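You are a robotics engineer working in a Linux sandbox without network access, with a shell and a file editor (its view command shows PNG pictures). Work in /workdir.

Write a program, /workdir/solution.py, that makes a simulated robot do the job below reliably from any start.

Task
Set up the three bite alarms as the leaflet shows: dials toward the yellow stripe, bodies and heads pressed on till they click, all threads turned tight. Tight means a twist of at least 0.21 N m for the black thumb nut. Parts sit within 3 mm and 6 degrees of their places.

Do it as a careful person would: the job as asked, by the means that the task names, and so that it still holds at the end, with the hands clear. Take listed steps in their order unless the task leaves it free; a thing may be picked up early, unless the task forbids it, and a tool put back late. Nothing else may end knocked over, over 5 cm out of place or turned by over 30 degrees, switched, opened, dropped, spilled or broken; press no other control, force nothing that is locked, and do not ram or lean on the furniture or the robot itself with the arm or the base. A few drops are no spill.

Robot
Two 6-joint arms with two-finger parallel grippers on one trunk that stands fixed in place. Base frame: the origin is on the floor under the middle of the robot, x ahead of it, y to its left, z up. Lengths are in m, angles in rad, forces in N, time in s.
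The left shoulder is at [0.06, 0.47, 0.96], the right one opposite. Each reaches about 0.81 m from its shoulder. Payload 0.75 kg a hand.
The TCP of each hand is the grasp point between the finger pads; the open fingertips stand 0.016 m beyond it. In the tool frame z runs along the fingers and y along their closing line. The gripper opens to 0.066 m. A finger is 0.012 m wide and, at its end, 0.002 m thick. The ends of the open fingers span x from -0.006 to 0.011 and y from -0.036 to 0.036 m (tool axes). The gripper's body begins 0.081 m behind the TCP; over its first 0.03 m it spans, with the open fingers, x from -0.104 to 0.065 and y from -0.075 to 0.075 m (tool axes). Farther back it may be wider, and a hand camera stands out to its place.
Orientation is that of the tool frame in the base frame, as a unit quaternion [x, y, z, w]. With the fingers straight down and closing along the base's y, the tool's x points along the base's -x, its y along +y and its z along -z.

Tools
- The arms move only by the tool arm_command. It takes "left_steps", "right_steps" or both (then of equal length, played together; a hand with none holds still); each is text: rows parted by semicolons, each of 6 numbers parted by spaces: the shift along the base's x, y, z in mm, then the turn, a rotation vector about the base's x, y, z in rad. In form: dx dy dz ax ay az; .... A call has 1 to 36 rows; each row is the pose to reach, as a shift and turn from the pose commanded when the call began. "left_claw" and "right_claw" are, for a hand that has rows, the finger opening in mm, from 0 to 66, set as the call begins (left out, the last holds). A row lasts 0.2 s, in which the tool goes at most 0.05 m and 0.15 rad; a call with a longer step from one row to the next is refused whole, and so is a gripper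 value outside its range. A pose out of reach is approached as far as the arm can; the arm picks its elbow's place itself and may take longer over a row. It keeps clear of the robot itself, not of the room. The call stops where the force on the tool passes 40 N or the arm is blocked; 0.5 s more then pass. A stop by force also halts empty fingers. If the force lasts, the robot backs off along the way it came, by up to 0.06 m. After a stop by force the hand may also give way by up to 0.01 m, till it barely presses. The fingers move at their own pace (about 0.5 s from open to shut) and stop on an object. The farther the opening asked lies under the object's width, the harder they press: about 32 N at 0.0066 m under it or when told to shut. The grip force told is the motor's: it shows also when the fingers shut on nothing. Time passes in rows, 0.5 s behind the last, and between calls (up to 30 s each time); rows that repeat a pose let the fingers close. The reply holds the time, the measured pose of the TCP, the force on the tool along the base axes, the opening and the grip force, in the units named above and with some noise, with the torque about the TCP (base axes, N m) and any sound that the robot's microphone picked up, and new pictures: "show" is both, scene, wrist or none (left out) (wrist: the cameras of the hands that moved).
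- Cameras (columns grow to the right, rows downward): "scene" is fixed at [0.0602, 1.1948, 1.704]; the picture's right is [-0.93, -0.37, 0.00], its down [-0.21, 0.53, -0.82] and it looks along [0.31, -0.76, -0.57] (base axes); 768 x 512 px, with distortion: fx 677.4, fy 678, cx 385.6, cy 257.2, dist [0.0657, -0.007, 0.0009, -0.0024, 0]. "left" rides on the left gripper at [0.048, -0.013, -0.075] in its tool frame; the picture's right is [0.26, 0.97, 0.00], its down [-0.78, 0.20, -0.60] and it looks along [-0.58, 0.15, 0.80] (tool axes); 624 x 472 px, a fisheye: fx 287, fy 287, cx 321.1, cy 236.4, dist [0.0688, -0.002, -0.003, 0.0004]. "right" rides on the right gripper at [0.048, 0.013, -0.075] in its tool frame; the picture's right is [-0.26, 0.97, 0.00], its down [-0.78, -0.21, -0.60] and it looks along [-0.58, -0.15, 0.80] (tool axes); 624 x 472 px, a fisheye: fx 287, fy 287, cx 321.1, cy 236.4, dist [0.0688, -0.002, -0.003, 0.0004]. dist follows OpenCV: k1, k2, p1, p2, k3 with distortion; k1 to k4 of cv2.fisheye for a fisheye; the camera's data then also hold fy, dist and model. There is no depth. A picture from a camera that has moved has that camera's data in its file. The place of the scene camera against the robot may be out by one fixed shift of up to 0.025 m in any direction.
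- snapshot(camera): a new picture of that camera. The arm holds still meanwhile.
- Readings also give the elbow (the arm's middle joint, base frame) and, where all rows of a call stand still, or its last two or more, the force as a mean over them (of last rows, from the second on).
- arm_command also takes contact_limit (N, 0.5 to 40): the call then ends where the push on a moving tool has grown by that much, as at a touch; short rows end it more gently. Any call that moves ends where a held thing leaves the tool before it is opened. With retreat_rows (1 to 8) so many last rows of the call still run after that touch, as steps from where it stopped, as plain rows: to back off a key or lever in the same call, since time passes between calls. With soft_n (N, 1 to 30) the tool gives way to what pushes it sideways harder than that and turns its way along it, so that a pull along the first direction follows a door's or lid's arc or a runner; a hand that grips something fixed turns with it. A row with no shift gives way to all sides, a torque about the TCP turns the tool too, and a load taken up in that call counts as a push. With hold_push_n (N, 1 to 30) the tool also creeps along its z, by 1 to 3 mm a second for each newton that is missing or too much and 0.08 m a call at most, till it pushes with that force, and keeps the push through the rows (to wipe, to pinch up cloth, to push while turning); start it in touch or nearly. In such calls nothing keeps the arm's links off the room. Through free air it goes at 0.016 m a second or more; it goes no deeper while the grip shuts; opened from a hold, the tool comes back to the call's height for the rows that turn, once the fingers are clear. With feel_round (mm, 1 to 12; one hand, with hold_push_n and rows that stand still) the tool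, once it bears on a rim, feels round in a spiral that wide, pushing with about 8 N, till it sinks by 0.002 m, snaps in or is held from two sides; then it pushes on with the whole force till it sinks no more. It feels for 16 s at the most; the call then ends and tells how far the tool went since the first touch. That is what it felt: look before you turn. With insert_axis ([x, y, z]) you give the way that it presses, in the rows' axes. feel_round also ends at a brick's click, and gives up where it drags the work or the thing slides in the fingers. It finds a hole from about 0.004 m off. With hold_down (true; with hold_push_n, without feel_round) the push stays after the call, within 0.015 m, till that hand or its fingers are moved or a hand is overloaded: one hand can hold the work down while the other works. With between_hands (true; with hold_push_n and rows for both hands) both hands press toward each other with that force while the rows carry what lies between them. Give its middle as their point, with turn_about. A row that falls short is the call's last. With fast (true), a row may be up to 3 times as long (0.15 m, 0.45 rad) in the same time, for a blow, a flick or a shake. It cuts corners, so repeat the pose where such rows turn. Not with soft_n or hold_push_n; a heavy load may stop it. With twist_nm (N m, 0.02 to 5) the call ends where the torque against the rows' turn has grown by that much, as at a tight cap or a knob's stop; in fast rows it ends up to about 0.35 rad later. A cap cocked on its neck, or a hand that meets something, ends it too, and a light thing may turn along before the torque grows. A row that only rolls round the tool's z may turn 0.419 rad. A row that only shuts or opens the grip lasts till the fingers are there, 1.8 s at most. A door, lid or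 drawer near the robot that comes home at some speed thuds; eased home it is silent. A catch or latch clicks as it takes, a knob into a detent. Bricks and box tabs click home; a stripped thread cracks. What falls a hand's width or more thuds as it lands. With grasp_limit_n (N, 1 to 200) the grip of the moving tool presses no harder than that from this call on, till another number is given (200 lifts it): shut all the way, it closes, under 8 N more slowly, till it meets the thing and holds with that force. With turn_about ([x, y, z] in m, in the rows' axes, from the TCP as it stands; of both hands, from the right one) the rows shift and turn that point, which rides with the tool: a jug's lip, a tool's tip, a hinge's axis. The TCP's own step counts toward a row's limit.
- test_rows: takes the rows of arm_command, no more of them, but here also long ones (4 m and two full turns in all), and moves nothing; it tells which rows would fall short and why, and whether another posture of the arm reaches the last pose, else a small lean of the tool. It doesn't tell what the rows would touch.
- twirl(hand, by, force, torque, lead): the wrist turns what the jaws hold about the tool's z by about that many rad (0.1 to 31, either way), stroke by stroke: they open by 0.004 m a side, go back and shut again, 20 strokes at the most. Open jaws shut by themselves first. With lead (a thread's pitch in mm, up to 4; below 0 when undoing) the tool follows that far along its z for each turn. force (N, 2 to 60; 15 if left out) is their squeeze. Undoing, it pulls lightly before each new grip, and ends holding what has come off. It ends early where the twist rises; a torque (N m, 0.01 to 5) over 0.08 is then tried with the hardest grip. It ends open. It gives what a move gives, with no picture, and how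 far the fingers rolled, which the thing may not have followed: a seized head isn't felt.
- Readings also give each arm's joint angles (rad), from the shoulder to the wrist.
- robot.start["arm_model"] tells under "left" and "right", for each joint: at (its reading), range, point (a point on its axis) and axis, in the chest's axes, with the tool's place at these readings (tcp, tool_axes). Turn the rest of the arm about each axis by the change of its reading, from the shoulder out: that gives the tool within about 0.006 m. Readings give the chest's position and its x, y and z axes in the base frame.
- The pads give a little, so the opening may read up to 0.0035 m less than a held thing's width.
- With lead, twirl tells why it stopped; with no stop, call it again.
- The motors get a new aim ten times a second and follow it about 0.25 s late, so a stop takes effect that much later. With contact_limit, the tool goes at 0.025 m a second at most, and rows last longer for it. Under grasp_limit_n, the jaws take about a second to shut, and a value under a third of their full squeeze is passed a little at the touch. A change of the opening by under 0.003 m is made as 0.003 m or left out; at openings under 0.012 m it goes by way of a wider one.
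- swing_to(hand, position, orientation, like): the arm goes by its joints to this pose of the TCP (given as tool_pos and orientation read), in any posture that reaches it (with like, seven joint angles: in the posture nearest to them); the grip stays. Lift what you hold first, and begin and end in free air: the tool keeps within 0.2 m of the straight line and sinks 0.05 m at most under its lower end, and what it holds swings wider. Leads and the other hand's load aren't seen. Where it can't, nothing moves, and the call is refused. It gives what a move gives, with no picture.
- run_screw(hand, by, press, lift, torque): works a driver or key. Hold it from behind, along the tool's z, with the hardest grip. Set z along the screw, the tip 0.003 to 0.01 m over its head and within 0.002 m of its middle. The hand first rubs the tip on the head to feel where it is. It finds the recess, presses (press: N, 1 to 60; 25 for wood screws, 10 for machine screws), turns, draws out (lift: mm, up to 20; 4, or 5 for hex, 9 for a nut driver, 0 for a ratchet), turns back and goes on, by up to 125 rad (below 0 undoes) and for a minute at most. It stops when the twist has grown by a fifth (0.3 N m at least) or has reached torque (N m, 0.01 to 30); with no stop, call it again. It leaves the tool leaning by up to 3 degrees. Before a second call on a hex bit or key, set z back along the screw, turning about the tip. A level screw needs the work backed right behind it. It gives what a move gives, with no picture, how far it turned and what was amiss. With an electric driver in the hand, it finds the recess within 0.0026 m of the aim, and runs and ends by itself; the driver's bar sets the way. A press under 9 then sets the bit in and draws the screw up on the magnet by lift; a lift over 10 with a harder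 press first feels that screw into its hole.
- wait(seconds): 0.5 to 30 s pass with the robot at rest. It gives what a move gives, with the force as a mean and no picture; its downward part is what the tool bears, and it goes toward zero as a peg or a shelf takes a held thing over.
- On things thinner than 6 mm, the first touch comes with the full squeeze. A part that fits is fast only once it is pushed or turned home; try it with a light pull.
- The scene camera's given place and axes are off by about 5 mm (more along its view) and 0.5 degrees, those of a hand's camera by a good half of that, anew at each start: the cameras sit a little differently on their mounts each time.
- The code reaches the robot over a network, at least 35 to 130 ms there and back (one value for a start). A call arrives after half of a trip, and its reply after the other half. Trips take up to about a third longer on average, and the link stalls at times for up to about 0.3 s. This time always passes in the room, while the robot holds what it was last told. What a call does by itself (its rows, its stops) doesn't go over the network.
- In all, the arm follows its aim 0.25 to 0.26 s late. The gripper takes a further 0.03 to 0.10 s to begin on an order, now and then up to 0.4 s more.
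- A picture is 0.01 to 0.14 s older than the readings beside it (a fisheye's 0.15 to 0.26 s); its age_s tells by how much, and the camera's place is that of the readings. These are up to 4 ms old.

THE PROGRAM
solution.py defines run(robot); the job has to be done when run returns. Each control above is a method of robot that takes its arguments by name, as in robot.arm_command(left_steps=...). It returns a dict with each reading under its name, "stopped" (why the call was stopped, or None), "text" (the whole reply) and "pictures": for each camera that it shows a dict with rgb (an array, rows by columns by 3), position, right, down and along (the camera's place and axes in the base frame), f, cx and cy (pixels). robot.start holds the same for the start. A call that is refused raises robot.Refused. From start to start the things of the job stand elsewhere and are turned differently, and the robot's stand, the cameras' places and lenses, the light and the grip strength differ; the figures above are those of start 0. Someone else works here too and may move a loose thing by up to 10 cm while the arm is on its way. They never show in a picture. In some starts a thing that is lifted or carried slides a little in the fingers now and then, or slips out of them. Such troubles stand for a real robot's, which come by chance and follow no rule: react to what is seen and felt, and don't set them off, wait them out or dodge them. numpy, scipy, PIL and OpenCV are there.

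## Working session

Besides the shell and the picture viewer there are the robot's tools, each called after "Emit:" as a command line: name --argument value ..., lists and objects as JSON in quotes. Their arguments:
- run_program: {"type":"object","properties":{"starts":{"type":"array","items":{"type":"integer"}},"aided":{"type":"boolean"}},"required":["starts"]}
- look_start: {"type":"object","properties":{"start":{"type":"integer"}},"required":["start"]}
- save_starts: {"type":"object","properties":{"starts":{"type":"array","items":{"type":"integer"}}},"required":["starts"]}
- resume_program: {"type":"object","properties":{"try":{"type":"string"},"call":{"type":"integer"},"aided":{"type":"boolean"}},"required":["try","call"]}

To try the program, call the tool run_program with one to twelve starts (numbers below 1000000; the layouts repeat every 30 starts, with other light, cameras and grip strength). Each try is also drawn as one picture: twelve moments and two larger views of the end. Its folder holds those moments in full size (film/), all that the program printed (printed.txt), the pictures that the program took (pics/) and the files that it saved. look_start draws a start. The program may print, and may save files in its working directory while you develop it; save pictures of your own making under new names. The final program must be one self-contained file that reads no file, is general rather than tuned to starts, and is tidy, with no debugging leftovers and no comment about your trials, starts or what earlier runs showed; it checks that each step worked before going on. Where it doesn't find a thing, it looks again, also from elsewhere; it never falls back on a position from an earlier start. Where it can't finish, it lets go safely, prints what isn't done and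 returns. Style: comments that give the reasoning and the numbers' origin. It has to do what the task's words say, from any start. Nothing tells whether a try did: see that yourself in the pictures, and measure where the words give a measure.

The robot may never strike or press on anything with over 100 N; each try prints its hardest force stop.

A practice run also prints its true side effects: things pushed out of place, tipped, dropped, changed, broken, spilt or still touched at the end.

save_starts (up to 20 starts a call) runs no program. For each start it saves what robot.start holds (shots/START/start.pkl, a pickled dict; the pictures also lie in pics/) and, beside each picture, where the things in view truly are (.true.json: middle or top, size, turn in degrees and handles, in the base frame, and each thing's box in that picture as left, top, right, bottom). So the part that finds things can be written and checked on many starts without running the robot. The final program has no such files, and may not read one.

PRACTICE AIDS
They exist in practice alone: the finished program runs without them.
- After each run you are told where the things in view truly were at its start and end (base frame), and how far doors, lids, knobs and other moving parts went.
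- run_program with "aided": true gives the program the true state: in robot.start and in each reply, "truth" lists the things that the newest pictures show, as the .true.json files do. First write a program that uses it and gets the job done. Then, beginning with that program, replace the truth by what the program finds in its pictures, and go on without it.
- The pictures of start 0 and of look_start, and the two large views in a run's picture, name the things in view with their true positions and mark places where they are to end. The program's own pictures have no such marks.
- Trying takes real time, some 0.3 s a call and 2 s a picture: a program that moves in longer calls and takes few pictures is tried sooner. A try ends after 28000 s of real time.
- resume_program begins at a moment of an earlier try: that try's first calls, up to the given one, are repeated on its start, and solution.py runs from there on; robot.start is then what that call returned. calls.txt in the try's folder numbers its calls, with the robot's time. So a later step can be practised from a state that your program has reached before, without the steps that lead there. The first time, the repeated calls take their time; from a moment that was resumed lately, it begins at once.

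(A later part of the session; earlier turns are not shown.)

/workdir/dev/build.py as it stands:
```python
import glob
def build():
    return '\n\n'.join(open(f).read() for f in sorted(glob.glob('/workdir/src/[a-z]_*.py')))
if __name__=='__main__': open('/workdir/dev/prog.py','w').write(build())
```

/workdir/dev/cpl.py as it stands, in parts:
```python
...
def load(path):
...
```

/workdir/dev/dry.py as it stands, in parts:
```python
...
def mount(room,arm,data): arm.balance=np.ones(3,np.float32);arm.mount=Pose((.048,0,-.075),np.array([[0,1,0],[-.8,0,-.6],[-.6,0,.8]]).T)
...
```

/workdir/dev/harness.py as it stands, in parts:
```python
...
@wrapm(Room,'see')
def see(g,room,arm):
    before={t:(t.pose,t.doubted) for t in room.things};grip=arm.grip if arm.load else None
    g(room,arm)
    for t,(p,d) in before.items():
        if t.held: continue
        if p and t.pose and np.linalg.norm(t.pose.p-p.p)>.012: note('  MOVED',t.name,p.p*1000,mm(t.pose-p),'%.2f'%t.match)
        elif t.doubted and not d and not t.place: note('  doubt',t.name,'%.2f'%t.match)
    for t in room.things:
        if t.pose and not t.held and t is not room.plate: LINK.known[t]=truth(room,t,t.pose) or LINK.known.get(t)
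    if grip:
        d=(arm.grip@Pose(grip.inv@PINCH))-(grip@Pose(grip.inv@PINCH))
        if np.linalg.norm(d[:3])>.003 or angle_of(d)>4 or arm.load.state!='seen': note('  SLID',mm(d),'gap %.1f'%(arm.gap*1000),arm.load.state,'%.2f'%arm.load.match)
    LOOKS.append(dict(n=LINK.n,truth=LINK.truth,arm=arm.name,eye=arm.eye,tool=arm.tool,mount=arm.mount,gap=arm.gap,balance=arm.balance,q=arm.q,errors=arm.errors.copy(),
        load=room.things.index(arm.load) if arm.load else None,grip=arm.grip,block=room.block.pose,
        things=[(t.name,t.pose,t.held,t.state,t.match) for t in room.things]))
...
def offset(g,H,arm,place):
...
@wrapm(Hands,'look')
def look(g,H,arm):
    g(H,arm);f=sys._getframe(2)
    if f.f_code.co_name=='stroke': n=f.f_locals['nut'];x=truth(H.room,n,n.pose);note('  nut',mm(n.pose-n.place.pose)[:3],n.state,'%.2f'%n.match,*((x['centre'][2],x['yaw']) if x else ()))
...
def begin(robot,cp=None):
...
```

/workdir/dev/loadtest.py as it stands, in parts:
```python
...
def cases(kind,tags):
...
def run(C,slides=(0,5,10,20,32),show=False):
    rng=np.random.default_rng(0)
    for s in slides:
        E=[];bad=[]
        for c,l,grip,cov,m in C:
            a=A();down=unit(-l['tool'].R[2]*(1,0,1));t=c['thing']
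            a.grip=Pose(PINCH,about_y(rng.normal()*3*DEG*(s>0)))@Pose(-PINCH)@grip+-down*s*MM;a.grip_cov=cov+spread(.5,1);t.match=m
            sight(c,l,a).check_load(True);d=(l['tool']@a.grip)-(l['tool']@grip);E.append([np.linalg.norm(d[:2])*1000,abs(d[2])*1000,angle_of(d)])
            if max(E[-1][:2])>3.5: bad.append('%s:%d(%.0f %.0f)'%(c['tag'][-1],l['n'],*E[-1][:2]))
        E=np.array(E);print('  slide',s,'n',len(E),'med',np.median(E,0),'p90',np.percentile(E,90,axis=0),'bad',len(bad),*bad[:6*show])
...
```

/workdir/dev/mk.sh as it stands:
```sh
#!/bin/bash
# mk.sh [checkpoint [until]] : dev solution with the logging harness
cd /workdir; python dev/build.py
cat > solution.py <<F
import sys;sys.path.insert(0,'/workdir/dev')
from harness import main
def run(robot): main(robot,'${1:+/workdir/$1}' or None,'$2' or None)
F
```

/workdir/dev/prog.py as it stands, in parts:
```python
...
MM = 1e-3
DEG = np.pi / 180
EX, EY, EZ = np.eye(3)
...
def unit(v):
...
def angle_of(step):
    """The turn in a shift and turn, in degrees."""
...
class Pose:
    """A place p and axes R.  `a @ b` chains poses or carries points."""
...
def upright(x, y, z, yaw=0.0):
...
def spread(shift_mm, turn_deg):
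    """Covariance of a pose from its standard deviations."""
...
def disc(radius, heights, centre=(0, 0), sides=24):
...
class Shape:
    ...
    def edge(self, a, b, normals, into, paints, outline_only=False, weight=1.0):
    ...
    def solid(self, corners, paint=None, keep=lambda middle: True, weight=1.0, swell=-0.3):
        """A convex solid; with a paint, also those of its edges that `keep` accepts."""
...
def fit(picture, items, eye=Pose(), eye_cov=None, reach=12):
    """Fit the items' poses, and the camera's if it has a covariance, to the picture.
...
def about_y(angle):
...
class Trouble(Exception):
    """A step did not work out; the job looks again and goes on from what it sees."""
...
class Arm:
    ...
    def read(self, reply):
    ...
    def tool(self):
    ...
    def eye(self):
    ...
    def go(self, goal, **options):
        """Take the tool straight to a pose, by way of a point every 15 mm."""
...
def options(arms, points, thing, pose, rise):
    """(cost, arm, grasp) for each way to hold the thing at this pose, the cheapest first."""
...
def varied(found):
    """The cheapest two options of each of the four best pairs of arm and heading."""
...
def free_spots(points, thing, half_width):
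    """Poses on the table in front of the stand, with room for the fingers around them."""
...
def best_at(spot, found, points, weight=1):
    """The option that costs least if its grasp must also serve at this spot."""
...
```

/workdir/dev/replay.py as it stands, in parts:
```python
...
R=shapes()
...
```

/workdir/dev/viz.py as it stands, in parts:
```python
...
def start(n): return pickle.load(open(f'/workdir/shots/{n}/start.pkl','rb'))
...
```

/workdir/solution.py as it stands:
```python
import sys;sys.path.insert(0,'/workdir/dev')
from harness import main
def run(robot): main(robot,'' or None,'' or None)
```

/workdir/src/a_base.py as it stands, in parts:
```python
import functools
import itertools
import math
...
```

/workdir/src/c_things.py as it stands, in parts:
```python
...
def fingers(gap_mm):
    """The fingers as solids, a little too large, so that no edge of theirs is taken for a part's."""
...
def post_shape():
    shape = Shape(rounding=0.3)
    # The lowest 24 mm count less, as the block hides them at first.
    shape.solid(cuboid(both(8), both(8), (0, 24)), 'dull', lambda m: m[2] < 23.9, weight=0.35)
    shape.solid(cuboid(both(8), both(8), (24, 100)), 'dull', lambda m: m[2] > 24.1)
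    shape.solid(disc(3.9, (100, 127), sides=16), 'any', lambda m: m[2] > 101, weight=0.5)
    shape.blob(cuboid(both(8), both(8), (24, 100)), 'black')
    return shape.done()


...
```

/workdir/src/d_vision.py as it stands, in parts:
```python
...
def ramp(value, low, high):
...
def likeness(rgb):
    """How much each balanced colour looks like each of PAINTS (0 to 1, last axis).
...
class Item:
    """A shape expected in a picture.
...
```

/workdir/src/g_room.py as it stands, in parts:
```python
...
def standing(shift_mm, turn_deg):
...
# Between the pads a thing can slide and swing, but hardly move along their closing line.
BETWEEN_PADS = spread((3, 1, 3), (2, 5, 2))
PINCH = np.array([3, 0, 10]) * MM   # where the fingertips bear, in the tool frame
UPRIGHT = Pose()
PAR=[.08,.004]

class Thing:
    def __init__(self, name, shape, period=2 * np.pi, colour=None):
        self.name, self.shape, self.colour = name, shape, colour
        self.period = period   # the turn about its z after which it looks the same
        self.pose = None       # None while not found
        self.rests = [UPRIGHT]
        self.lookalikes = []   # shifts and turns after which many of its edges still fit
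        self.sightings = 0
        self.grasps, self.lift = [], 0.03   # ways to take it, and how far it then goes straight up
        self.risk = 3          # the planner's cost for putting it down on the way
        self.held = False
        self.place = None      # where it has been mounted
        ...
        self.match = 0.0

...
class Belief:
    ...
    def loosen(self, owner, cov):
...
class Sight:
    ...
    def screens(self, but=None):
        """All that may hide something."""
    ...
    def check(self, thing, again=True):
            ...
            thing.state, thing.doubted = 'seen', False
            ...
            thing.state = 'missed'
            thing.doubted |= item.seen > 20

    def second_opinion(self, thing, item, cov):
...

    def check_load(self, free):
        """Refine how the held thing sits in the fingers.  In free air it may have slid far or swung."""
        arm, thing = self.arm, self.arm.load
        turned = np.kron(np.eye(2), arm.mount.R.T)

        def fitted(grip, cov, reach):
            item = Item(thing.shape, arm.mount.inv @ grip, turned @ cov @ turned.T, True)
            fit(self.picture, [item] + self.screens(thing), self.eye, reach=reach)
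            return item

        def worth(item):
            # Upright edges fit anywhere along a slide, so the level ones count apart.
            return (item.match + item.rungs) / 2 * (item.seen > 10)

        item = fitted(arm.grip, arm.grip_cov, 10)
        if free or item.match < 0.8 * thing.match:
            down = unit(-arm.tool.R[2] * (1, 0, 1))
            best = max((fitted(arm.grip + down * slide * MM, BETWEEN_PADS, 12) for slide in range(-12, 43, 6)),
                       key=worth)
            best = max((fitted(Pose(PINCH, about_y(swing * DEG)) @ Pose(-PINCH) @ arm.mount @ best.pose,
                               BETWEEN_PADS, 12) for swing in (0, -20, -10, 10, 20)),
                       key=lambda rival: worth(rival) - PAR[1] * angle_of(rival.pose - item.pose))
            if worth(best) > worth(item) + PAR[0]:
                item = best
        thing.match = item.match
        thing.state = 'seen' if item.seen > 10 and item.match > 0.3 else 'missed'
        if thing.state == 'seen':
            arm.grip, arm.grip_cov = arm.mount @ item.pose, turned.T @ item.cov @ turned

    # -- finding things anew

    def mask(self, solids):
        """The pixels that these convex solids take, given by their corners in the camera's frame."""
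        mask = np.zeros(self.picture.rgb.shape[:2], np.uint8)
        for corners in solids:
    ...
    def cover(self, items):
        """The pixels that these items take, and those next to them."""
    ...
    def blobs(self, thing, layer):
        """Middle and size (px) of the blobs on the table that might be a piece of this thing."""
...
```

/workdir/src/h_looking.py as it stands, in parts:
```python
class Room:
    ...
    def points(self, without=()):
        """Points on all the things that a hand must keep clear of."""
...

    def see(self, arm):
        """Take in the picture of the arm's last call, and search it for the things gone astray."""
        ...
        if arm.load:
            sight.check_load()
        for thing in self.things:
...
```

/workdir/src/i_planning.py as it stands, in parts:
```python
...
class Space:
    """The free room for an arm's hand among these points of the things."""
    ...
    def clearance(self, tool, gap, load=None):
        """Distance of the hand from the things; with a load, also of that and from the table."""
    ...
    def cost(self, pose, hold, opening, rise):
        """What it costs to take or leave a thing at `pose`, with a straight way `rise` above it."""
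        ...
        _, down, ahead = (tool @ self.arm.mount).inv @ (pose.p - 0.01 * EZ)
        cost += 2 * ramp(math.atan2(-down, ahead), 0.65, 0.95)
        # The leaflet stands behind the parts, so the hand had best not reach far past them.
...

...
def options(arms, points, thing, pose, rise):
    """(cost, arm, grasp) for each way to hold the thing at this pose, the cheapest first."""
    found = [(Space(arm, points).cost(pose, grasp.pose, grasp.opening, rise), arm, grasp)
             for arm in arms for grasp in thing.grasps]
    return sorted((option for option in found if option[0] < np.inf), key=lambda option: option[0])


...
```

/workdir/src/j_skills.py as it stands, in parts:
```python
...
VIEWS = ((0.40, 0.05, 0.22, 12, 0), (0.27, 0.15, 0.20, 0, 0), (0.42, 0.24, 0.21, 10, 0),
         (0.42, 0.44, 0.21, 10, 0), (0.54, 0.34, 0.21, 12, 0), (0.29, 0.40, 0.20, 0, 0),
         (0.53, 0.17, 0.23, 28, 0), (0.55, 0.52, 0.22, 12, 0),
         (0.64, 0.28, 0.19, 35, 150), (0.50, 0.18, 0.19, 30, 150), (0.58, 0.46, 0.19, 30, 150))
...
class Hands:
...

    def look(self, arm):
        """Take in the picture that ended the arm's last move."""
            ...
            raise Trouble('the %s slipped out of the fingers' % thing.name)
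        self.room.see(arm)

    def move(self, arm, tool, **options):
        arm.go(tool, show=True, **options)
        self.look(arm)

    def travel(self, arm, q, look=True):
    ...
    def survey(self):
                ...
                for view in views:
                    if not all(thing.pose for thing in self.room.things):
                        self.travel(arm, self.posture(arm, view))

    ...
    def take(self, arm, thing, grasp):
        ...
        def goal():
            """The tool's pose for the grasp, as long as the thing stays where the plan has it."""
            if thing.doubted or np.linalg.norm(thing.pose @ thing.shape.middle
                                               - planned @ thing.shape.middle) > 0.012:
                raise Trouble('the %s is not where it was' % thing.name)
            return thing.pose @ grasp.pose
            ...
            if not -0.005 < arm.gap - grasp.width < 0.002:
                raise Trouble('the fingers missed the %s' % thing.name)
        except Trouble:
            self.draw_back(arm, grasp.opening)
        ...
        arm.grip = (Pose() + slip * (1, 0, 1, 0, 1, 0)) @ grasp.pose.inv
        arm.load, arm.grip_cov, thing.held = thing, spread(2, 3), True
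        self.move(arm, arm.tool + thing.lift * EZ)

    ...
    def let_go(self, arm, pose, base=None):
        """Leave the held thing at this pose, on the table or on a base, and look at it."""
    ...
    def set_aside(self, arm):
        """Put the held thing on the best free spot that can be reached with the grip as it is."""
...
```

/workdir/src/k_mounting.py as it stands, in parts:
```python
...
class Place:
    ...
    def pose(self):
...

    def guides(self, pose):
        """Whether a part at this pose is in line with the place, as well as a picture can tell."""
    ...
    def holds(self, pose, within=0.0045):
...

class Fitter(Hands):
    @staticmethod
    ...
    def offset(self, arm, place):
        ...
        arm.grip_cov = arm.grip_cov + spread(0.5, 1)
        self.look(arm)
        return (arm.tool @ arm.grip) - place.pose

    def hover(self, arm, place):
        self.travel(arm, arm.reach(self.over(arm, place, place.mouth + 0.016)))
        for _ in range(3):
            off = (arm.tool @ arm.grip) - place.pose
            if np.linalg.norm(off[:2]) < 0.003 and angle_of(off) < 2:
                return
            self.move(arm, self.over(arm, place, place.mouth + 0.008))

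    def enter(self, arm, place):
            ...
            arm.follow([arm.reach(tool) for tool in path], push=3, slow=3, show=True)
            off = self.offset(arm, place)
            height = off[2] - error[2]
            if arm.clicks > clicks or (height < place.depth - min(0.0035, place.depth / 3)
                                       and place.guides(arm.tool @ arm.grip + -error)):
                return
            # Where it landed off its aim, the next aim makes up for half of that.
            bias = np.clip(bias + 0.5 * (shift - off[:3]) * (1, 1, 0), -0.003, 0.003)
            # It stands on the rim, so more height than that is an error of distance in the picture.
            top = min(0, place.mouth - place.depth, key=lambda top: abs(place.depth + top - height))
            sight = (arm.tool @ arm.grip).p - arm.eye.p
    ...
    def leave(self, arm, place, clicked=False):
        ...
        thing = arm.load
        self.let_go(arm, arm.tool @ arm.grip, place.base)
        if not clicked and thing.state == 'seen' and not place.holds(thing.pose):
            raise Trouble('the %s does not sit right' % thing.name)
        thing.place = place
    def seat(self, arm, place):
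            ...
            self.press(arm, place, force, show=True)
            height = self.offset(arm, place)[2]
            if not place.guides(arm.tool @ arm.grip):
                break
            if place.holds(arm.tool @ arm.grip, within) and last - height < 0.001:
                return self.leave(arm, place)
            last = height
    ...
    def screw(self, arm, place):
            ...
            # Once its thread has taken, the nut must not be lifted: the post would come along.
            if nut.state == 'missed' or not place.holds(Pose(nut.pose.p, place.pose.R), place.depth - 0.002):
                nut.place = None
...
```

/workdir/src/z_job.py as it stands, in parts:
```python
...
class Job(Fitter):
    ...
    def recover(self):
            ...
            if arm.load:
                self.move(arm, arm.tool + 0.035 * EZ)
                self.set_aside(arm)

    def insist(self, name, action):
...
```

View /tmp/a.png

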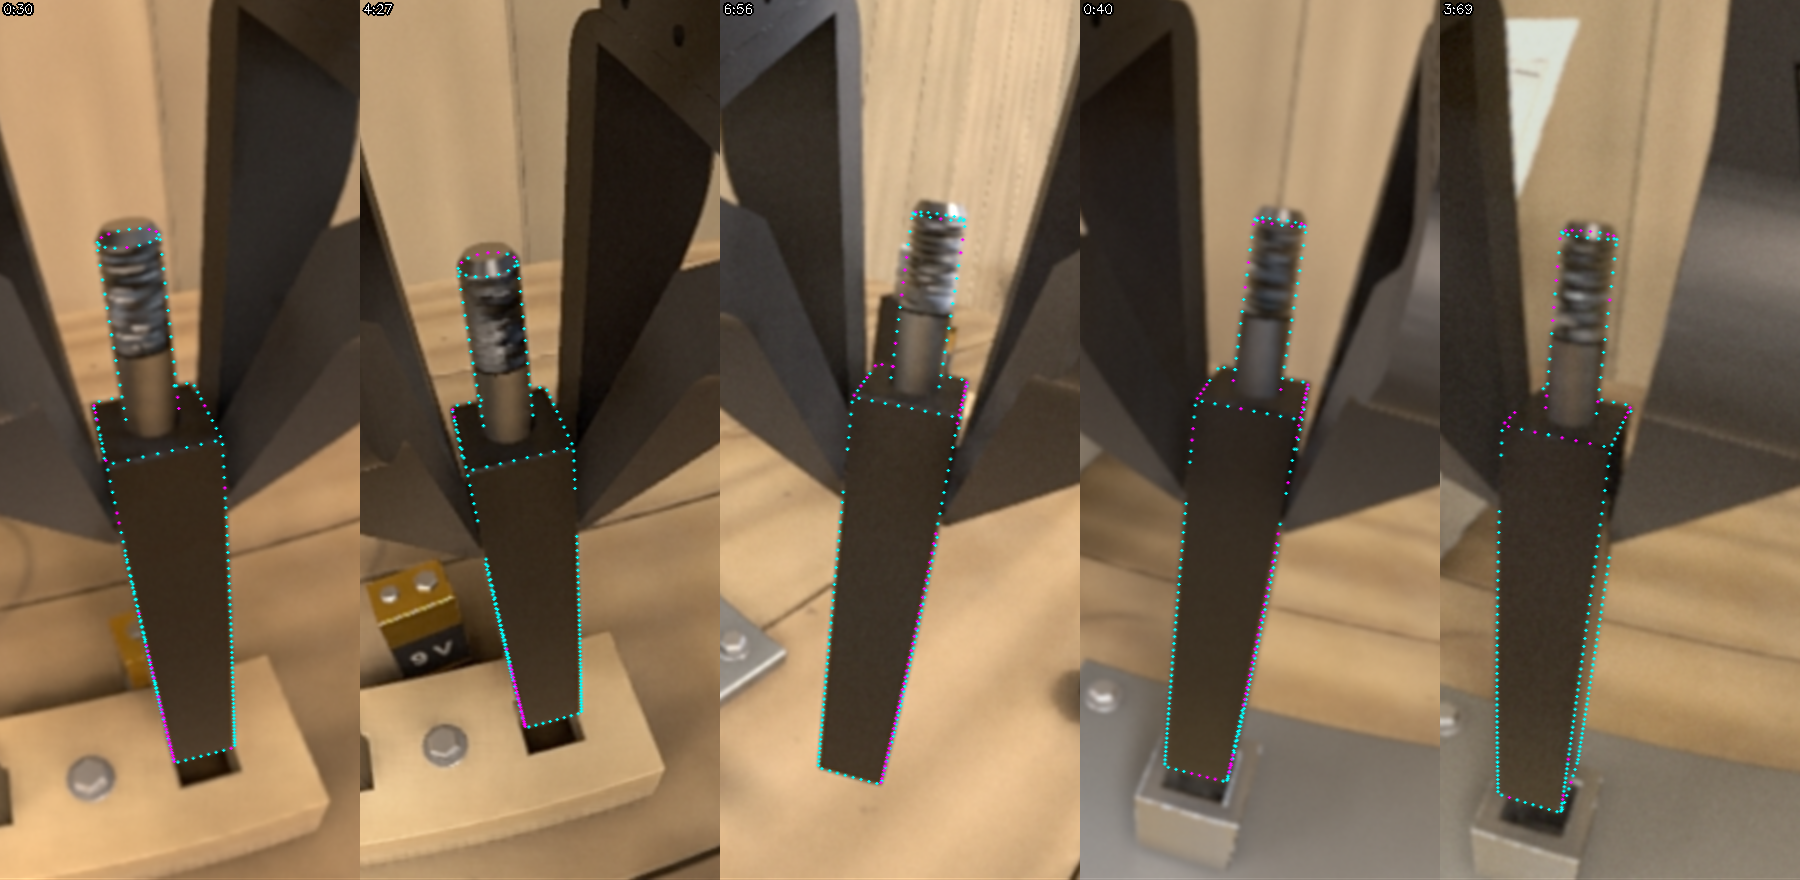

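```bash
cd /workdir; export OMP_NUM_THREADS=1; python - <<'E'
p='/workdir/src/c_things.py';s=open(p).read()
s=s.replace("""    shape.solid(disc(3.9, (100, 127), sides=16), 'any', lambda m: m[2] > 101, weight=0.5)
""","""    shape.solid(disc(3.9, (100, 127), sides=16), 'any', lambda m: 101 < m[2] < 126, weight=0.5)
    shape.solid(disc(3.1, (127, 128), sides=8))   # the stud's chamfered end
    for a, b in zip(*[np.roll(disc(3.1, [128], sides=8), k, 0) for k in (0, 1)]):
        shape.edge(a, b, (EZ, unit((a + b) * (1, 1, 0))), -unit((a + b) * (1, 1, 0)), ('any', 'any'), True)
""").replace("    shape.solid(disc(3.1, (127, 128), sides=8))   # the stud's chamfered end\n","")
open(p,'w').write(s)
p='/workdir/src/g_room.py';s=open(p).read()
s=s.replace('''            return (item.match + item.rungs) / 2 * (item.seen > 10)
''','''            return ((item.match + item.rungs) / 2 + PAR[2] * paint(item) / area) * (item.seen > 10)

        def paint(item):
            return (like[self.mask([item.pose @ corners])] - 0.5).sum()
''').replace('''        if free or item.match < 0.8 * thing.match:
''','''        if free or item.match < 0.8 * thing.match:
            paints, corners = thing.shape.blobs[0]
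            like = np.where(self.cover(self.hand), 0.5, likeness(self.picture.rgb)[..., paints].max(-1))
            area = self.mask([item.pose @ corners]).sum() + 1
''').replace("PAR=[.08,.004]","PAR=[.08,.004,0]")
open(p,'w').write(s)
E
python dev/build.py; cat > /tmp/t10.py <<'E'
import sys;sys.path.insert(0,'/workdir/dev')
from loadtest import *
C=list(cases('post',['020_start%d'%i for i in range(10)]));C=C[::4]
for p in eval(sys.argv[1]): prog.PAR[:]=p;print(p);run(C,(0,5,10,25),True)
E
(python /tmp/t10.py "[[.08,.004,0],[.1,.006,2]]" > /tmp/l1.txt & python /tmp/t10.py "[[.1,.008,4],[.15,.015,8]]" > /tmp/l2.txt; wait); cat /tmp/l1.txt /tmp/l2.txt
```

```text
[0.08, 0.004, 0]
  slide 0 n 30 med [0.1 0.  0.3] p90 [0.7 0.5 1.7] bad 2 6:57(1 5) 8:72(4 10)
  slide 5 n 30 med [0.5 0.2 1.4] p90 [4.3 7.2 3.4] bad 8 0:30(4 0) 5:82(5 12) 6:57(4 5) 6:130(4 7) 7:29(6 17) 8:72(0 9)
  slide 10 n 30 med [1.1 0.2 1.7] p90 [5.6 9.7 3.9] bad 11 0:30(4 0) 0:64(11 1) 3:55(11 21) 4:61(4 0) 5:21(5 16) 5:82(4 0)
  slide 25 n 30 med [0.3 0.1 0.6] p90 [4.9 3.8 3.5] bad 7 0:40(11 1) 4:48(2 4) 5:32(6 1) 5:82(5 12) 6:57(3 5) 8:72(1 9)
[0.1, 0.006, 2]
  slide 0 n 30 med [0.1 0.  0.3] p90 [0.5 0.4 1.5] bad 1 8:72(0 9)
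  slide 5 n 30 med [0.4 0.2 1.3] p90 [4.1 3.6 2.8] bad 6 0:30(4 0) 6:57(4 5) 6:130(4 7) 8:72(0 9) 9:47(2 4) 9:74(7 0)
  slide 10 n 30 med [0.8 0.2 1.2] p90 [4.4 3.1 3.2] bad 7 0:30(4 0) 0:64(11 1) 5:32(6 1) 5:82(4 0) 6:130(4 7) 7:49(5 9)
  slide 25 n 30 med [0.3 0.1 0.6] p90 [6.7 2.2 4.7] bad 6 0:40(11 1) 4:48(4 0) 5:32(6 1) 6:57(10 2) 8:72(1 9) 9:74(9 0)
[0.1, 0.008, 4]
  slide 0 n 30 med [0.1 0.  0.3] p90 [0.5 0.4 1.5] bad 1 8:72(0 9)
  slide 5 n 30 med [0.4 0.2 1.3] p90 [4.1 3.6 2.9] bad 6 0:30(4 0) 5:95(11 1) 6:57(4 5) 6:130(4 7) 8:72(0 9) 9:47(2 4)
  slide 10 n 30 med [0.8 0.2 1.2] p90 [4.6 2.2 3.4] bad 7 0:30(4 0) 0:64(11 1) 5:32(6 1) 5:82(4 0) 6:130(4 7) 8:72(1 9)
  slide 25 n 30 med [0.4 0.1 0.7] p90 [6.7 2.5 4.7] bad 7 0:40(11 1) 4:48(4 0) 5:32(6 1) 6:57(10 2) 6:130(4 7) 8:72(1 9)
[0.15, 0.015, 8]
  slide 0 n 30 med [0.1 0.1 0.4] p90 [0.9 0.6 1.9] bad 2 6:130(3 6) 8:72(5 9)
  slide 5 n 30 med [0.4 0.2 1.3] p90 [4.6 2.9 3.5] bad 6 5:32(8 1) 5:95(11 1) 6:57(14 2) 6:130(4 7) 8:72(0 9) 9:47(2 4)
  slide 10 n 30 med [0.6 0.2 1.1] p90 [4.6 2.2 3.4] bad 7 0:64(11 1) 5:32(6 1) 5:82(4 0) 6:110(4 2) 6:130(4 7) 8:72(1 9)
  slide 25 n 30 med [0.4 0.1 1.3] p90 [6.7 2.8 4.7] bad 8 0:40(11 1) 4:48(4 0) 5:32(6 1) 6:57(10 2) 6:130(3 6) 8:72(5 9)
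```

```bash
cd /workdir; export OMP_NUM_THREADS=1; python - <<'E'
p='/workdir/src/g_room.py';s=open(p).read()
old=s[s.index("    def check_load(self, free):"):s.index("    # -- finding things anew")]
new='''    def check_load(self, free):
        """Refine how the held thing sits in the fingers.  In free air it may have slid far."""
        arm, thing = self.arm, self.arm.load
        turned = np.kron(np.eye(2), arm.mount.R.T)

        def fitted(grip, cov):
            item = Item(thing.shape, arm.mount.inv @ grip, turned @ cov @ turned.T, True)
            fit(self.picture, [item] + self.screens(thing), self.eye, reach=12)
            return item

        item = first = fitted(arm.grip, arm.grip_cov)
        if free or item.match < 0.8 * thing.match:
            paints, corners = thing.shape.blobs[0]
            like = np.where(self.cover(self.hand), 0, likeness(self.picture.rgb)[..., paints].max(-1) - 0.5)
            area = self.mask([first.pose @ corners]).sum() + 1

            def worth(rival):
                """Upright edges fit anywhere along a slide: level ones and the paint covered count apart."""
                paint = like[self.mask([rival.pose @ corners])].sum() / area
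                return ((rival.match + rival.rungs) / 2 + PAR[2] * paint * (thing.period == np.pi / 2 or PAR[3])
                        - 0.008 * angle_of(rival.pose - first.pose)) * (rival.seen > 10)

            down = unit(-arm.tool.R[2] * (1, 0, 1))
            best = max((fitted(arm.grip + down * slide * MM, BETWEEN_PADS) for slide in range(-12, 43, 4)), key=worth)
            if best.match < 0.85 * thing.match:
                swings = [Pose(PINCH, about_y(swing * DEG)) @ Pose(-PINCH) for swing in (-24, -16, -8, 8, 16, 24)]
                best = max([best] + [fitted(swing @ arm.mount @ best.pose, BETWEEN_PADS) for swing in swings], key=worth)
            item = best if worth(best) > worth(first) + 0.1 else first
        thing.match = item.match
        thing.state = 'seen' if item.seen > 10 and item.match > 0.3 else 'missed'
        if thing.state == 'seen':
            arm.grip, arm.grip_cov = arm.mount @ item.pose, turned.T @ item.cov @ turned

'''
s=s.replace(old,new).replace("PAR=[.08,.004,0]","PAR=[.08,.004,3,1]").replace("BETWEEN_PADS = spread((3, 1, 3), (2, 5, 2))","BETWEEN_PADS = spread((1.5, 0.7, 1.5), (1, 2, 1))")
open(p,'w').write(s)
E
sed -i 's/rng.normal()\*3\*DEG/rng.normal()*1.5*DEG/' dev/loadtest.py
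python dev/build.py; (python dev/loadtest.py post nut bar > /tmp/l1.txt & python dev/loadtest.py body battery head > /tmp/l2.txt; wait); cat /tmp/l1.txt /tmp/l2.txt | grep -v "bad 0"
```

```text
post match [61.2 81.6 91.7]
  slide 5 n 30 med [0.4 0.1 0.8] p90 [1.8 0.4 2. ] bad 1 7:61(4 0)
  slide 10 n 30 med [0.6 0.1 0.7] p90 [1.3 1.4 1.9] bad 1 7:61(4 0)
  slide 20 n 30 med [0.4 0.1 0.6] p90 [1.1 1.6 1.5] bad 1 6:56(4 6)
  slide 32 n 30 med [0.4 0.1 0.6] p90 [1.4 1.5 2. ] bad 2 1:34(4 1) 6:56(4 6)
nut match [77.6 84.5 93.2]
bar match [67.1 68.3 69.5]
  slide 5 n 2 med [0.2 2.6 0.1] p90 [0.2 4.5 0.2] bad 1 4:102(0 5)
  slide 10 n 2 med [ 0.3 10.   0.7] p90 [ 0.3 10.   0.8] bad 2 4:101(0 10) 4:102(0 10)
  slide 20 n 2 med [ 0.7 20.   1.7] p90 [ 0.8 20.   1.9] bad 2 4:101(1 20) 4:102(1 20)
  slide 32 n 2 med [ 0.7 32.   1.5] p90 [ 0.8 32.   1.8] bad 2 4:101(1 32) 4:102(1 32)
body match [72.7 83.7 87.9]
battery match [73.6 82.2 89.7]
head match [61.5 75.  87.1]
```

```bash
cd /workdir; export OMP_NUM_THREADS=1; python - <<'E'
p='/workdir/src/g_room.py';s=open(p).read()
old=s[s.index("            paints, corners = thing.shape.blobs[0]\n            like = np.where"):s.index("            down = unit(")]
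new='''            like, hidden = likeness(self.picture.rgb), self.cover(self.hand)
            layers = [(np.where(hidden, 0, like[..., paints].max(-1) - 0.5), corners)
                      for paints, corners in thing.shape.blobs]
            area = self.mask(first.pose @ corners for _, corners in layers).sum() + 2000

            def worth(rival):
                """Upright edges fit anywhere along a slide: level ones and the paint covered count apart."""
                paint = sum(layer[self.mask([rival.pose @ corners])].sum() for layer, corners in layers)
                return ((rival.match + rival.rungs) / 2 + 3.5 * paint / area
                        - 0.008 * angle_of(rival.pose - first.pose) - 9 * (rival.seen < 10))

'''
s=s.replace(old,new).replace("\nPAR=[.08,.004,3,1]","")
open(p,'w').write(s)
E
python dev/build.py; (python dev/loadtest.py post nut bar > /tmp/l1.txt & python dev/loadtest.py body battery head > /tmp/l2.txt; wait); cat /tmp/l1.txt /tmp/l2.txt | grep -v "bad 0"
```

```text
post match [61.2 81.6 91.7]
  slide 5 n 30 med [0.4 0.1 0.8] p90 [1.8 0.4 2. ] bad 1 7:61(4 0)
  slide 10 n 30 med [0.6 0.1 0.7] p90 [1.3 1.4 1.9] bad 1 7:61(4 0)
  slide 20 n 30 med [0.4 0.1 0.6] p90 [1.1 1.6 1.5] bad 1 6:56(4 6)
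  slide 32 n 30 med [0.4 0.1 0.6] p90 [1.4 1.5 2. ] bad 2 1:34(4 1) 6:56(4 6)
nut match [77.6 84.5 93.2]
bar match [67.1 68.3 69.5]
  slide 5 n 2 med [0.2 2.6 0.1] p90 [0.2 4.5 0.2] bad 1 4:102(0 5)
  slide 10 n 2 med [0.1 5.  0.3] p90 [0.2 9.  0.5] bad 1 4:102(0 10)
  slide 20 n 2 med [ 0.3 10.   0.7] p90 [ 0.6 18.   1.3] bad 1 4:102(1 20)
  slide 32 n 2 med [ 0.4 16.   1. ] p90 [ 0.8 28.8  1.7] bad 1 4:102(1 32)
body match [72.7 83.7 87.9]
battery match [73.6 82.2 89.7]
head match [61.5 75.  87.1]
```

```bash
cd /workdir; export OMP_NUM_THREADS=1; python - <<'E'
def sub(p,*pairs):
    p='/workdir/src/'+p;s=open(p).read()
    for a,b in pairs:
        assert a in s,a
        s=s.replace(a,b)
    open(p,'w').write(s)
sub('a_base.py',("import functools\n","import collections\nimport functools\n"))
sub('g_room.py',("3.5 * paint / area","3.5 * max(paint, 0) / area"),
 ("            thing.doubted |= item.seen > 20\n","            thing.doubted |= item.seen > 20 and item.match < 0.3\n"),
 ("        self.risk = 3 ","        self.misses = collections.Counter()   # failed tries by arm and heading\n        self.risk = 3 "))
sub('h_looking.py',("    def see(self, arm):","    def see(self, arm, touching=False):"),("sight.check_load()","sight.check_load(free=not touching)"))
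sub('i_planning.py',("cost += 2 * ramp(math.atan2(-down, ahead), 0.65, 0.95)","cost += 4 * ramp(math.atan2(-down, ahead), 0.65, 0.95)"),
 ("    found = [(Space(arm, points).cost(pose, grasp.pose, grasp.opening, rise), arm, grasp)\n             for arm in arms for grasp in thing.grasps]",
  "    found = [(Space(arm, points).cost(pose, grasp.pose, grasp.opening, rise) + thing.misses[arm, grasp.heading],\n              arm, grasp) for arm in arms for grasp in thing.grasps]"))
sub('j_skills.py',("    def look(self, arm):","    def look(self, arm, touching=False):"),("        self.room.see(arm)\n","        self.room.see(arm, touching)\n"),
 ("""    def move(self, arm, tool, **options):
        arm.go(tool, show=True, **options)
        self.look(arm)
""","""    def move(self, arm, tool, **options):
        arm.go(tool, show=True, **options)
        self.look(arm, touching='push' in options)
"""),
 ("""        \"\"\"Look from place after place until everything has been found.\"\"\"""","""        \"\"\"Look from place after place until everything has been seen twice.\"\"\""""),
 ("""                    if not all(thing.pose for thing in self.room.things):
""","""                    if not all(thing.pose and (thing.sightings > 1 or view in VIEWS[5:]) for thing in self.room.things):
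"""),
 ("""            if thing.doubted or np.linalg.norm(thing.pose @ thing.shape.middle
                                               - planned @ thing.shape.middle) > 0.012:
""","""            shift = np.linalg.norm(thing.pose @ thing.shape.middle - planned @ thing.shape.middle)
            if thing.doubted or shift > 0.012 or angle_of(thing.pose - planned) > 15:
"""),
 ("""                raise Trouble('the fingers missed the %s' % thing.name)
""","""                thing.misses[arm, grasp.heading] += 1
                thing.sightings = 0
                self.room.belief.loosen(thing, standing(4, 10))
                raise Trouble('the fingers missed the %s' % thing.name)
"""),
 ("""        arm.load, arm.grip_cov, thing.held = thing, spread(2, 3), True
""","""        arm.load, arm.grip_cov, thing.held = thing, spread(1.5, 2), True
"""))
s=open('/workdir/src/k_mounting.py').read()
sub('k_mounting.py',
 (s[s.index("    def guides(self"):s.index("class Fitter")],'''    def height(self, pose):
        """How high over its seat a part at this pose is; endless if it is plainly beside the place."""
        off = pose - self.pose
        return off[2] if np.linalg.norm(off[:2]) < 0.012 and angle_of(off) < 15 else np.inf


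'''),
 ("        self.look(arm)\n        return (arm.tool @ arm.grip) - place.pose","        self.look(arm, touching=True)\n        return (arm.tool @ arm.grip) - place.pose"),
 ("""            height = off[2] - error[2]
            if arm.clicks > clicks or (height < place.depth - min(0.0035, place.depth / 3)
                                       and place.guides(arm.tool @ arm.grip + -error)):
""","""            height = place.height(arm.tool @ arm.grip + -error)
            if arm.clicks > clicks or height < place.depth - min(0.0035, place.depth / 3):
"""),
 ("top = min(0, place.mouth - place.depth, key=lambda top: abs(place.depth + top - height))","top = min(0, place.mouth - place.depth, key=lambda top: abs(place.depth + top - off[2] + error[2]))"),
 ("""        self.let_go(arm, arm.tool @ arm.grip, place.base)
        if not clicked and thing.state == 'seen' and not place.holds(thing.pose):
""","""        self.let_go(arm, place.pose, place.base)
        if not clicked and (thing.state == 'missed' or place.height(thing.pose) > 0.0045):
"""),
 ("""            height = self.offset(arm, place)[2]
            if not place.guides(arm.tool @ arm.grip):
                break
            if place.holds(arm.tool @ arm.grip, within) and last - height < 0.001:
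""","""            self.offset(arm, place)
            height = place.height(arm.tool @ arm.grip)
            if height == np.inf:
                break
            if height < within and last - height < 0.001:
"""),
 ("not place.holds(Pose(nut.pose.p, place.pose.R), place.depth - 0.002)","place.height(Pose(nut.pose.p, place.pose.R)) > place.depth - 0.002"))
sub('z_job.py',("""                self.move(arm, arm.tool + 0.035 * EZ)
                self.set_aside(arm)
""","""                for _ in range(3):
                    if Space(arm, self.room.points()).clearance(arm.tool, arm.gap, arm.load) < 0.012:
                        self.move(arm, arm.tool + 0.02 * EZ)
                self.set_aside(arm)
"""))
p='/workdir/dev/harness.py';s=open(p).read()
s=s.replace("def see(g,room,arm):","def see(g,room,arm,*a,**k):").replace("    g(room,arm)\n","    g(room,arm,*a,**k)\n").replace("def look(g,H,arm):\n    g(H,arm);","def look(g,H,arm,**k):\n    g(H,arm,**k);")
s=s.replace("    for t,(p,d) in before.items():\n        if t.held: continue","    for t,(p,d) in before.items():\n        if t.held or not p: continue")
open(p,'w').write(s)
E
python dev/build.py; cat /tmp/dryall.sh; cat dev/dry.py | head -60
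```

```text
cd /workdir
for n in "$@"; do echo "$n $(D=$n python dev/dry.py $n 2>&1 | tail -3 | cut -c1-150 | tr '\n' '|') puts $(grep -c '  put' /tmp/dry$n/notes.txt) early: $(sed -n '/== making/,/== left post/p' /tmp/dry$n/notes.txt | grep ' take ' | cut -c10-60 | tr '\n' '|')"; done
"""Dry run of solution.py on a kinematic stand-in with a perfect eye: python dev/dry.py START [cp]"""
import sys,os,runpy,time
exec(open('/workdir/dev/fakesim.py').read())
CP=len(sys.argv)>2;n=int(sys.argv[1]);true=layout(n);D='/tmp/dry%s'%os.environ.get('D','');os.makedirs(D,exist_ok=True);os.chdir(D);os.system('rm -f %s/*'%D)
def mount(room,arm,data): arm.balance=np.ones(3,np.float32);arm.mount=Pose((.048,0,-.075),np.array([[0,1,0],[-.8,0,-.6],[-.6,0,.8]]).T)
Room.mount_camera=mount
def see(room,arm):
    room.block.pose=room.block.pose or true.block.pose
    for a,b in zip(room.things,true.things):
        if not a.pose: a.pose=b.pose
        a.state,a.match,a.doubted='seen',.8,False
        if a.place: a.pose=a.place.pose
Room.see=see
def local(name):
    w=sys._getframe()
    while w and name not in w.f_locals: w=w.f_back
    return w and w.f_locals[name]
class Fake:
    Refused=ValueError
    start=pickle.load(open(f'/workdir/shots/{n}/start.pkl','rb'))
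    def __init__(s): s.r=dict(s.start,text='');s.cmd={};s.A={h:Arm(s,h) for h in('left','right')}
    def put(s,h):
        A=s.A[h];q=joints_for(s.cmd[h]);assert q is not None
        q=np.clip(A.q,q-A.lead(q,1),q-A.lead(q,-1));A.q=q
        s.r=dict(s.r,stopped=None,text='');s.r[h+'_joint angles']=np.insert(q*A.signs,2,0);s.r['clock']+=1;return s.r
    def snapshot(s,camera): return s.r
    def swing_to(s,hand,position,orientation,like):
        s.cmd[hand]=Pose(np.array(position)-s.A[hand].shoulder-TABLE*EZ,Rotation.from_quat(orientation).as_matrix());return s.put(hand)
    def arm_command(s,**k):
        h='left' if 'left_steps' in k else 'right';R=np.array([list(map(float,x.split())) for x in k[h+'_steps'].split(';')])*([1e-3]*3+[1]*3)
        P=[s.cmd[h]]+[s.cmd[h]+x for x in R];D=np.array([b-a for a,b in zip(P,P[1:])])
        assert len(R)<=36 and np.linalg.norm(D[:,:3],axis=1).max()<.05 and np.linalg.norm(D[:,3:],axis=1).max()<.15
        for p in P[1:]: s.cmd[h]=p;s.put(h);s.r['clock']-=.8
        if h+'_claw' in k:
            g=local('grasp');s.r[h+'_finger_gap']=k[h+'_claw']*MM or (g.width-.001 if g else .029)
        r=s.put(h);arm,place=local('arm'),local('place')
        if place and arm.load and (arm.tool_at(s.A[h].q)@arm.grip-place.pose)[2]<0:
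            q=s.A[h].q=arm.joints(place.pose@arm.grip.inv);r[h+'_joint angles']=np.insert(q*arm.signs,2,0)
            if local('force')==16 and local('clicks') is not None: r['text']='heard: snap'
        if 'twist_nm' in k and (s.__dict__.__setitem__('k',s.__dict__.get('k',0)+1) or s.k%5 in(4,0)): r['stopped']='torque'
        return r
F=Fake()
if CP:
    import harness;_b=harness.begin
    def begin(robot,cp):
        link,job=_b(robot,cp)
        for a in job.arms: F.cmd[a.name]=linkage(a.aim)[0];F.A[a.name].q=a.q;F.r[a.name+'_joint angles']=np.insert(a.q*a.signs,2,0);F.r[a.name+'_finger_gap']=a.gap
        return link,job
    harness.begin=begin
t0=time.time();runpy.run_path('/workdir/solution.py')['run'](F);print('dry: %.0fs cpu, %.0fs robot'%(time.time()-t0,F.r['clock']))
```

```bash
cd /workdir; export OMP_NUM_THREADS=1; sed -i 's/^def see(room,arm):/def see(room,arm,touching=False):/; s/a.state,a.match,a.doubted=.seen.,.8,False/a.state,a.match,a.doubted,a.sightings="seen",.8,False,3/' dev/dry.py; dev/mk.sh; time (bash /tmp/dryall.sh 10 13 & bash /tmp/dryall.sh 15 4; wait); grep "take post" /tmp/dry{10,13,15,4}/notes.txt
```

```text
10 dry: 54s cpu, 976s robot| puts 7 early: green head left 0 25 26 [637. 276.   0.]|
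15 dry: 65s cpu, 1064s robot| puts 10 early: green head left 0 25 26 [624. 279.   0.]|
13 prog.Defeat: blue body did not work out||dry: 46s cpu, 640s robot| puts 4 early: green head left 0 10 26 [525. 317.   0.]|
4 dry: 39s cpu, 977s robot| puts 7 early: green head left -90 10 26 [528. 236.   0.]|
/tmp/dry10/notes.txt: 11 take post right 0 15 85 [ 610. -282.    6.]
/tmp/dry10/notes.txt: 20 take post left -90 30 60 [429. -50.   0.]
/tmp/dry10/notes.txt: 31 take post right 90 50 60 [ 610. -218.    6.]
/tmp/dry13/notes.txt: 11 take post right 0 20 85 [ 610. -232.    6.]
/tmp/dry13/notes.txt: 20 take post left -90 25 85 [ 330. -100.    0.]
/tmp/dry13/notes.txt: 31 take post right 0 25 85 [ 610. -168.    6.]
/tmp/dry13/notes.txt: 40 take post left -90 50 60 [ 380. -150.    0.]
/tmp/dry15/notes.txt: 11 take post right 0 20 85 [ 610. -232.    6.]
/tmp/dry15/notes.txt: 20 take post left -90 20 85 [379.  50.   0.]
/tmp/dry15/notes.txt: 31 take post right 0 25 60 [ 610. -168.    6.]
/tmp/dry15/notes.txt: 40 take post left 180 50 60 [330.  49.   0.]
/tmp/dry4/notes.txt: 11 take post right 0 15 85 [ 610. -282.    6.]
/tmp/dry4/notes.txt: 20 take post left -90 30 60 [ 330. -100.    0.]
/tmp/dry4/notes.txt: 31 take post right 90 50 60 [ 610. -218.    6.]
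real	1m44.691s
user	3m21.184s
sys	0m1.836s
```

```bash
cd /workdir; grep -A22 "== blue body" /tmp/dry13/notes.txt | cut -c1-140; grep -E "take|put" /tmp/dry13/notes.txt | cut -c1-70
```

```text
206 == blue body clock 640 real 25 wait 0
206 PRINT blue body: no way to take the blue body to its place
206 PRINT blue body: no way to take the blue body to its place
206 PRINT blue body: no way to take the blue body to its place
206 PRINT blue body: no way to take the blue body to its place
206 PRINT blue body: no way to take the blue body to its place
206 PRINT blue body: no way to take the blue body to its place
206 Traceback (most recent call last):
  File "/workdir/dev/harness.py", line 123, in main
    try: job.work()
         ~~~~~~~~^^
  File "/workdir/dev/prog.py", line 1943, in work
    self.insist(name, lambda: fasten(*self.bring(things, places)))
    ~~~~~~~~~~~^^^^^^^^^^^^^^^^^^^^^^^^^^^^^^^^^^^^^^^^^^^^^^^^^^^
  File "/workdir/dev/harness.py", line 32, in <lambda>
    g=getattr(cls,name);setattr(cls,name,lambda *a,**k:f(g,*a,**k));return f
                                                       ~^^^^^^^^^^
  File "/workdir/dev/harness.py", line 96, in insist
    note('==',name,'clock %.0f real %.0f wait %.0f'%(LINK.last['clock'],time.time()-T0,LINK.wait));g(H,name,*a);H.done.append(name);checkpoi
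                                                                                                   ~^^^^^^^^^^^
  File "/workdir/dev/prog.py", line 1937, in insist
    raise Defeat('%s did not work out' % name)
prog.Defeat: blue body did not work out
  3 take green head left 0 10 26 [525. 317.   0.]
 11   put [330.  -0.   0.] [-0.7  0.4  0.   0.   0.  -0.1] seen 0.80
 11 take post right 0 20 85 [ 610. -232.    6.]
 20   put [ 330. -100.    0.] [-0.3 -0.5  0.   0.   0.   0. ] seen 0.8
 20 take post left -90 25 85 [ 330. -100.    0.]
 31 take post right 0 25 85 [ 610. -168.    6.]
 40   put [ 380. -150.    0.] [-0.4 -0.3  0.   0.   0.  -0. ] seen 0.8
 40 take post left -90 50 60 [ 380. -150.    0.]
 51 take bar left 0 35 21 [499.  94.   0.]
 61 take nut left -60 30 12.5 [419. -94.   0.]
136 take nut right -30 50 12.5 [ 413. -217.    0.]
175 take red body left 0 15 52 [388. 327.   0.]
187 take green body left 0 10 52 [389. 426.   0.]
195   put [480. 100.   0.] [-0.9 -0.   0.   0.   0.   0.1] seen 0.80
195 take green body left 0 40 52 [479. 100.   0.]
206 PRINT blue body: no way to take the blue body to its place
206 PRINT blue body: no way to take the blue body to its place
206 PRINT blue body: no way to take the blue body to its place
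206 PRINT blue body: no way to take the blue body to its place
206 PRINT blue body: no way to take the blue body to its place
206 PRINT blue body: no way to take the blue body to its place
```

```bash
cd /workdir; export OMP_NUM_THREADS=1; cat dev/cpl.py | head -20; cat > /tmp/t11.py <<'E'
import sys,glob;sys.path.insert(0,'/workdir/dev')
import harness;from harness import *
class R: start=pickle.load(open('/workdir/shots/13/start.pkl','rb'))
link,J=begin(R,glob.glob('/tmp/dry13/cp_*green_body*')[0]);room=J.room
for t in room.things: print(t.name,(t.pose.p*1000).round(),round(t.pose.yaw/DEG),bool(t.place))
t=room.bodies['blue'];pts=room.points([t]);f=lambda o:[(round(c,1),a.name,g.heading,g.tilt,g.height) for c,a,g in o[:6]]
takes=options(room.arms,pts,t,t.pose,t.lift);print(f(takes))
pl=room.bar.pose@upright(0,-.14,.0138);leaves=options(room.arms,pts,t,pl,.024);print(f(leaves))
for s in free_spots(pts,t,.225): print((s.p*1000).round(),round(s.yaw/DEG),best_at(s,varied(takes),pts)[0] if takes else None,best_at(s,varied(leaves),pts,2)[0] if leaves else None)
E
python /tmp/t11.py | head -24
```

```text
"""load a checkpoint without a robot"""
import sys,glob;sys.path.insert(0,'/workdir/dev')
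from harness import *
import harness
def load(path):
    class R: start=pickle.load(open('/workdir/shots/0/start.pkl','rb'))
    os.chdir('/tmp');return begin(R,glob.glob(path)[0])[1]
plate [590. 100.   0.] 0 False
bar [590. 100. 108.] 0 True
red body [590. 240. 122.] 0 True
green body [590. 100. 122.] 0 True
blue body [426. 264.   0.] 4 False
red head [475. 415.   0.] -37 False
green head [329.   0.   0.] -25 False
blue head [539. 431.   0.] 1 False
post [590.  30.   8.] 90 True
post [590. 170.   8.] 90 True
battery [ 422. -352.    0.] -2 False
battery [ 548. -264.    0.] 17 False
battery [ 481. -345.    0.] -24 False
nut [590. 170. 122.] 60 True
nut [590.  30. 122.] 90 True
[(np.float64(0.1), 'left', 0, 10, 52), (np.float64(0.1), 'left', 0, 10, 40), (np.float64(0.3), 'left', 0, 15, 52), (np.float64(0.3), 'left', 0, 15, 40), (np.float64(0.5), 'left', 0, 20, 52), (np.float64(0.6), 'left', 0, 20, 40)]
[(np.float64(0.2), 'right', 0, 55, 40), (np.float64(0.2), 'right', 0, 60, 40), (np.float64(0.3), 'right', 0, 65, 40), (np.float64(0.4), 'right', 0, 50, 40), (np.float64(0.6), 'right', 0, 70, 40), (np.float64(0.7), 'right', 0, 50, 52)]
[ 330. -200.    0.] -25 inf inf
[ 330. -200.    0.] 0 inf inf
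[ 330. -200.    0.] 25 inf inf
[ 330. -150.    0.] -25 inf inf
[ 330. -150.    0.] 0 inf inf
[ 330. -150.    0.] 25 inf inf
[ 330. -100.    0.] -25 inf inf
```

```bash
cd /workdir; export OMP_NUM_THREADS=1; python /tmp/t11.py | tail -n +18 | awk '{print $2,$3,$5,substr($6,1,4),substr($7,1,4)}' | grep -v "inf inf" | tr '\n' ';'
```

```text
100. 0.] 0.1289371332815344 inf ;100. 0.] 0.13609996767995686 inf ;100. 0.] 0.22875203915113446 inf ;150. 0.] 0.2265653339612444 inf ;150. 0.] 0.1657669915754621 inf ;150. 0.] 0.21837960141030135 inf ;200. 0.] 0.3712823007899755 inf ;200. 0.] 0.2612544282090493 inf ;200. 0.] 0.229725081054519 inf ;250. 0.] 0.5378098205082538 inf ;250. 0.] 0.4002069324025951 inf ;250. 0.] 0.29684656391238207 inf ;-50. 0.] 0.9364180666047184 inf ;-50. 0.] 3.119691494359638 inf ;100. 0.] 0.1022610238312308 inf ;100. 0.] 0.12386786748456552 inf ;100. 0.] 0.1979899695803724 inf ;150. 0.] 0.15182024255106574 inf ;150. 0.] 0.12556611339503698 inf ;150. 0.] 0.1879809731877429 inf ;200. 0.] 0.2528512322017924 inf ;200. 0.] 0.18228184724372465 inf ;200. 0.] 0.17866852320583881 inf ;250. 0.] 0.3772317876711031 inf ;250. 0.] 0.2848184448111625 inf ;250. 0.] 0.2123756784973873 inf ;430. -200. -25 inf 1.30;430. -200. 0 inf 1.79;430. -200. 25 inf 9.64;430. -150. -25 inf 2.85;430. -150. 0 inf 1.51;430. -150. 25 inf 2.60;430. -100. 25 inf 2.28;-50. 0.] inf 3.16 ;-0. 0.] 0.268849203609026 inf ;-0. 0.] 0.6299407997496206 inf ;-0. 0.] 2.415886446830968 inf ;50. 0.] 0.100503173528404 inf ;50. 0.] 0.11835263905241253 inf ;50. 0.] 0.18115226239106247 inf ;100. 0.] 0.09996418032002755 inf ;100. 0.] 0.11558592469130885 inf ;100. 0.] 0.174448214874792 inf ;150. 0.] 0.1036677883495857 inf ;150. 0.] 0.11233413394957388 inf ;150. 0.] 0.16559594978933645 inf ;200. 0.] 0.1517637982881137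 inf ;200. 0.] 0.12196881212739735 inf ;200. 0.] 0.1552416773435823 inf ;250. 0.] 0.22988468131774958 inf ;250. 0.] 0.17886226857599177 inf ;250. 0.] 0.15137048862417196 inf ;480. -200. -25 inf 1.19;480. -200. 0 inf 1.72;480. -200. 25 inf 9.77;480. -150. -25 inf 1.06;480. -150. 0 inf 1.43;480. -150. 25 inf 2.80;480. -100. -25 inf 0.96;480. -100. 0 inf 2.35;480. -100. 25 inf 2.47;-50. 0.] inf 3.00 ;-50. 0.] inf 2.55 ;50. 0.] 2.7073788106440686 inf ;100. 0.] 4.772686411163596 inf ;100. 0.] inf 2.90 ;150. 0.] 1.780718117727449 inf ;150. 0.] 3.8646135557999353 inf ;200. 0.] 3.981220189402784 inf ;200. 0.] 2.5451038523875678 inf ;250. 0.] 4.114077645910494 inf ;
```

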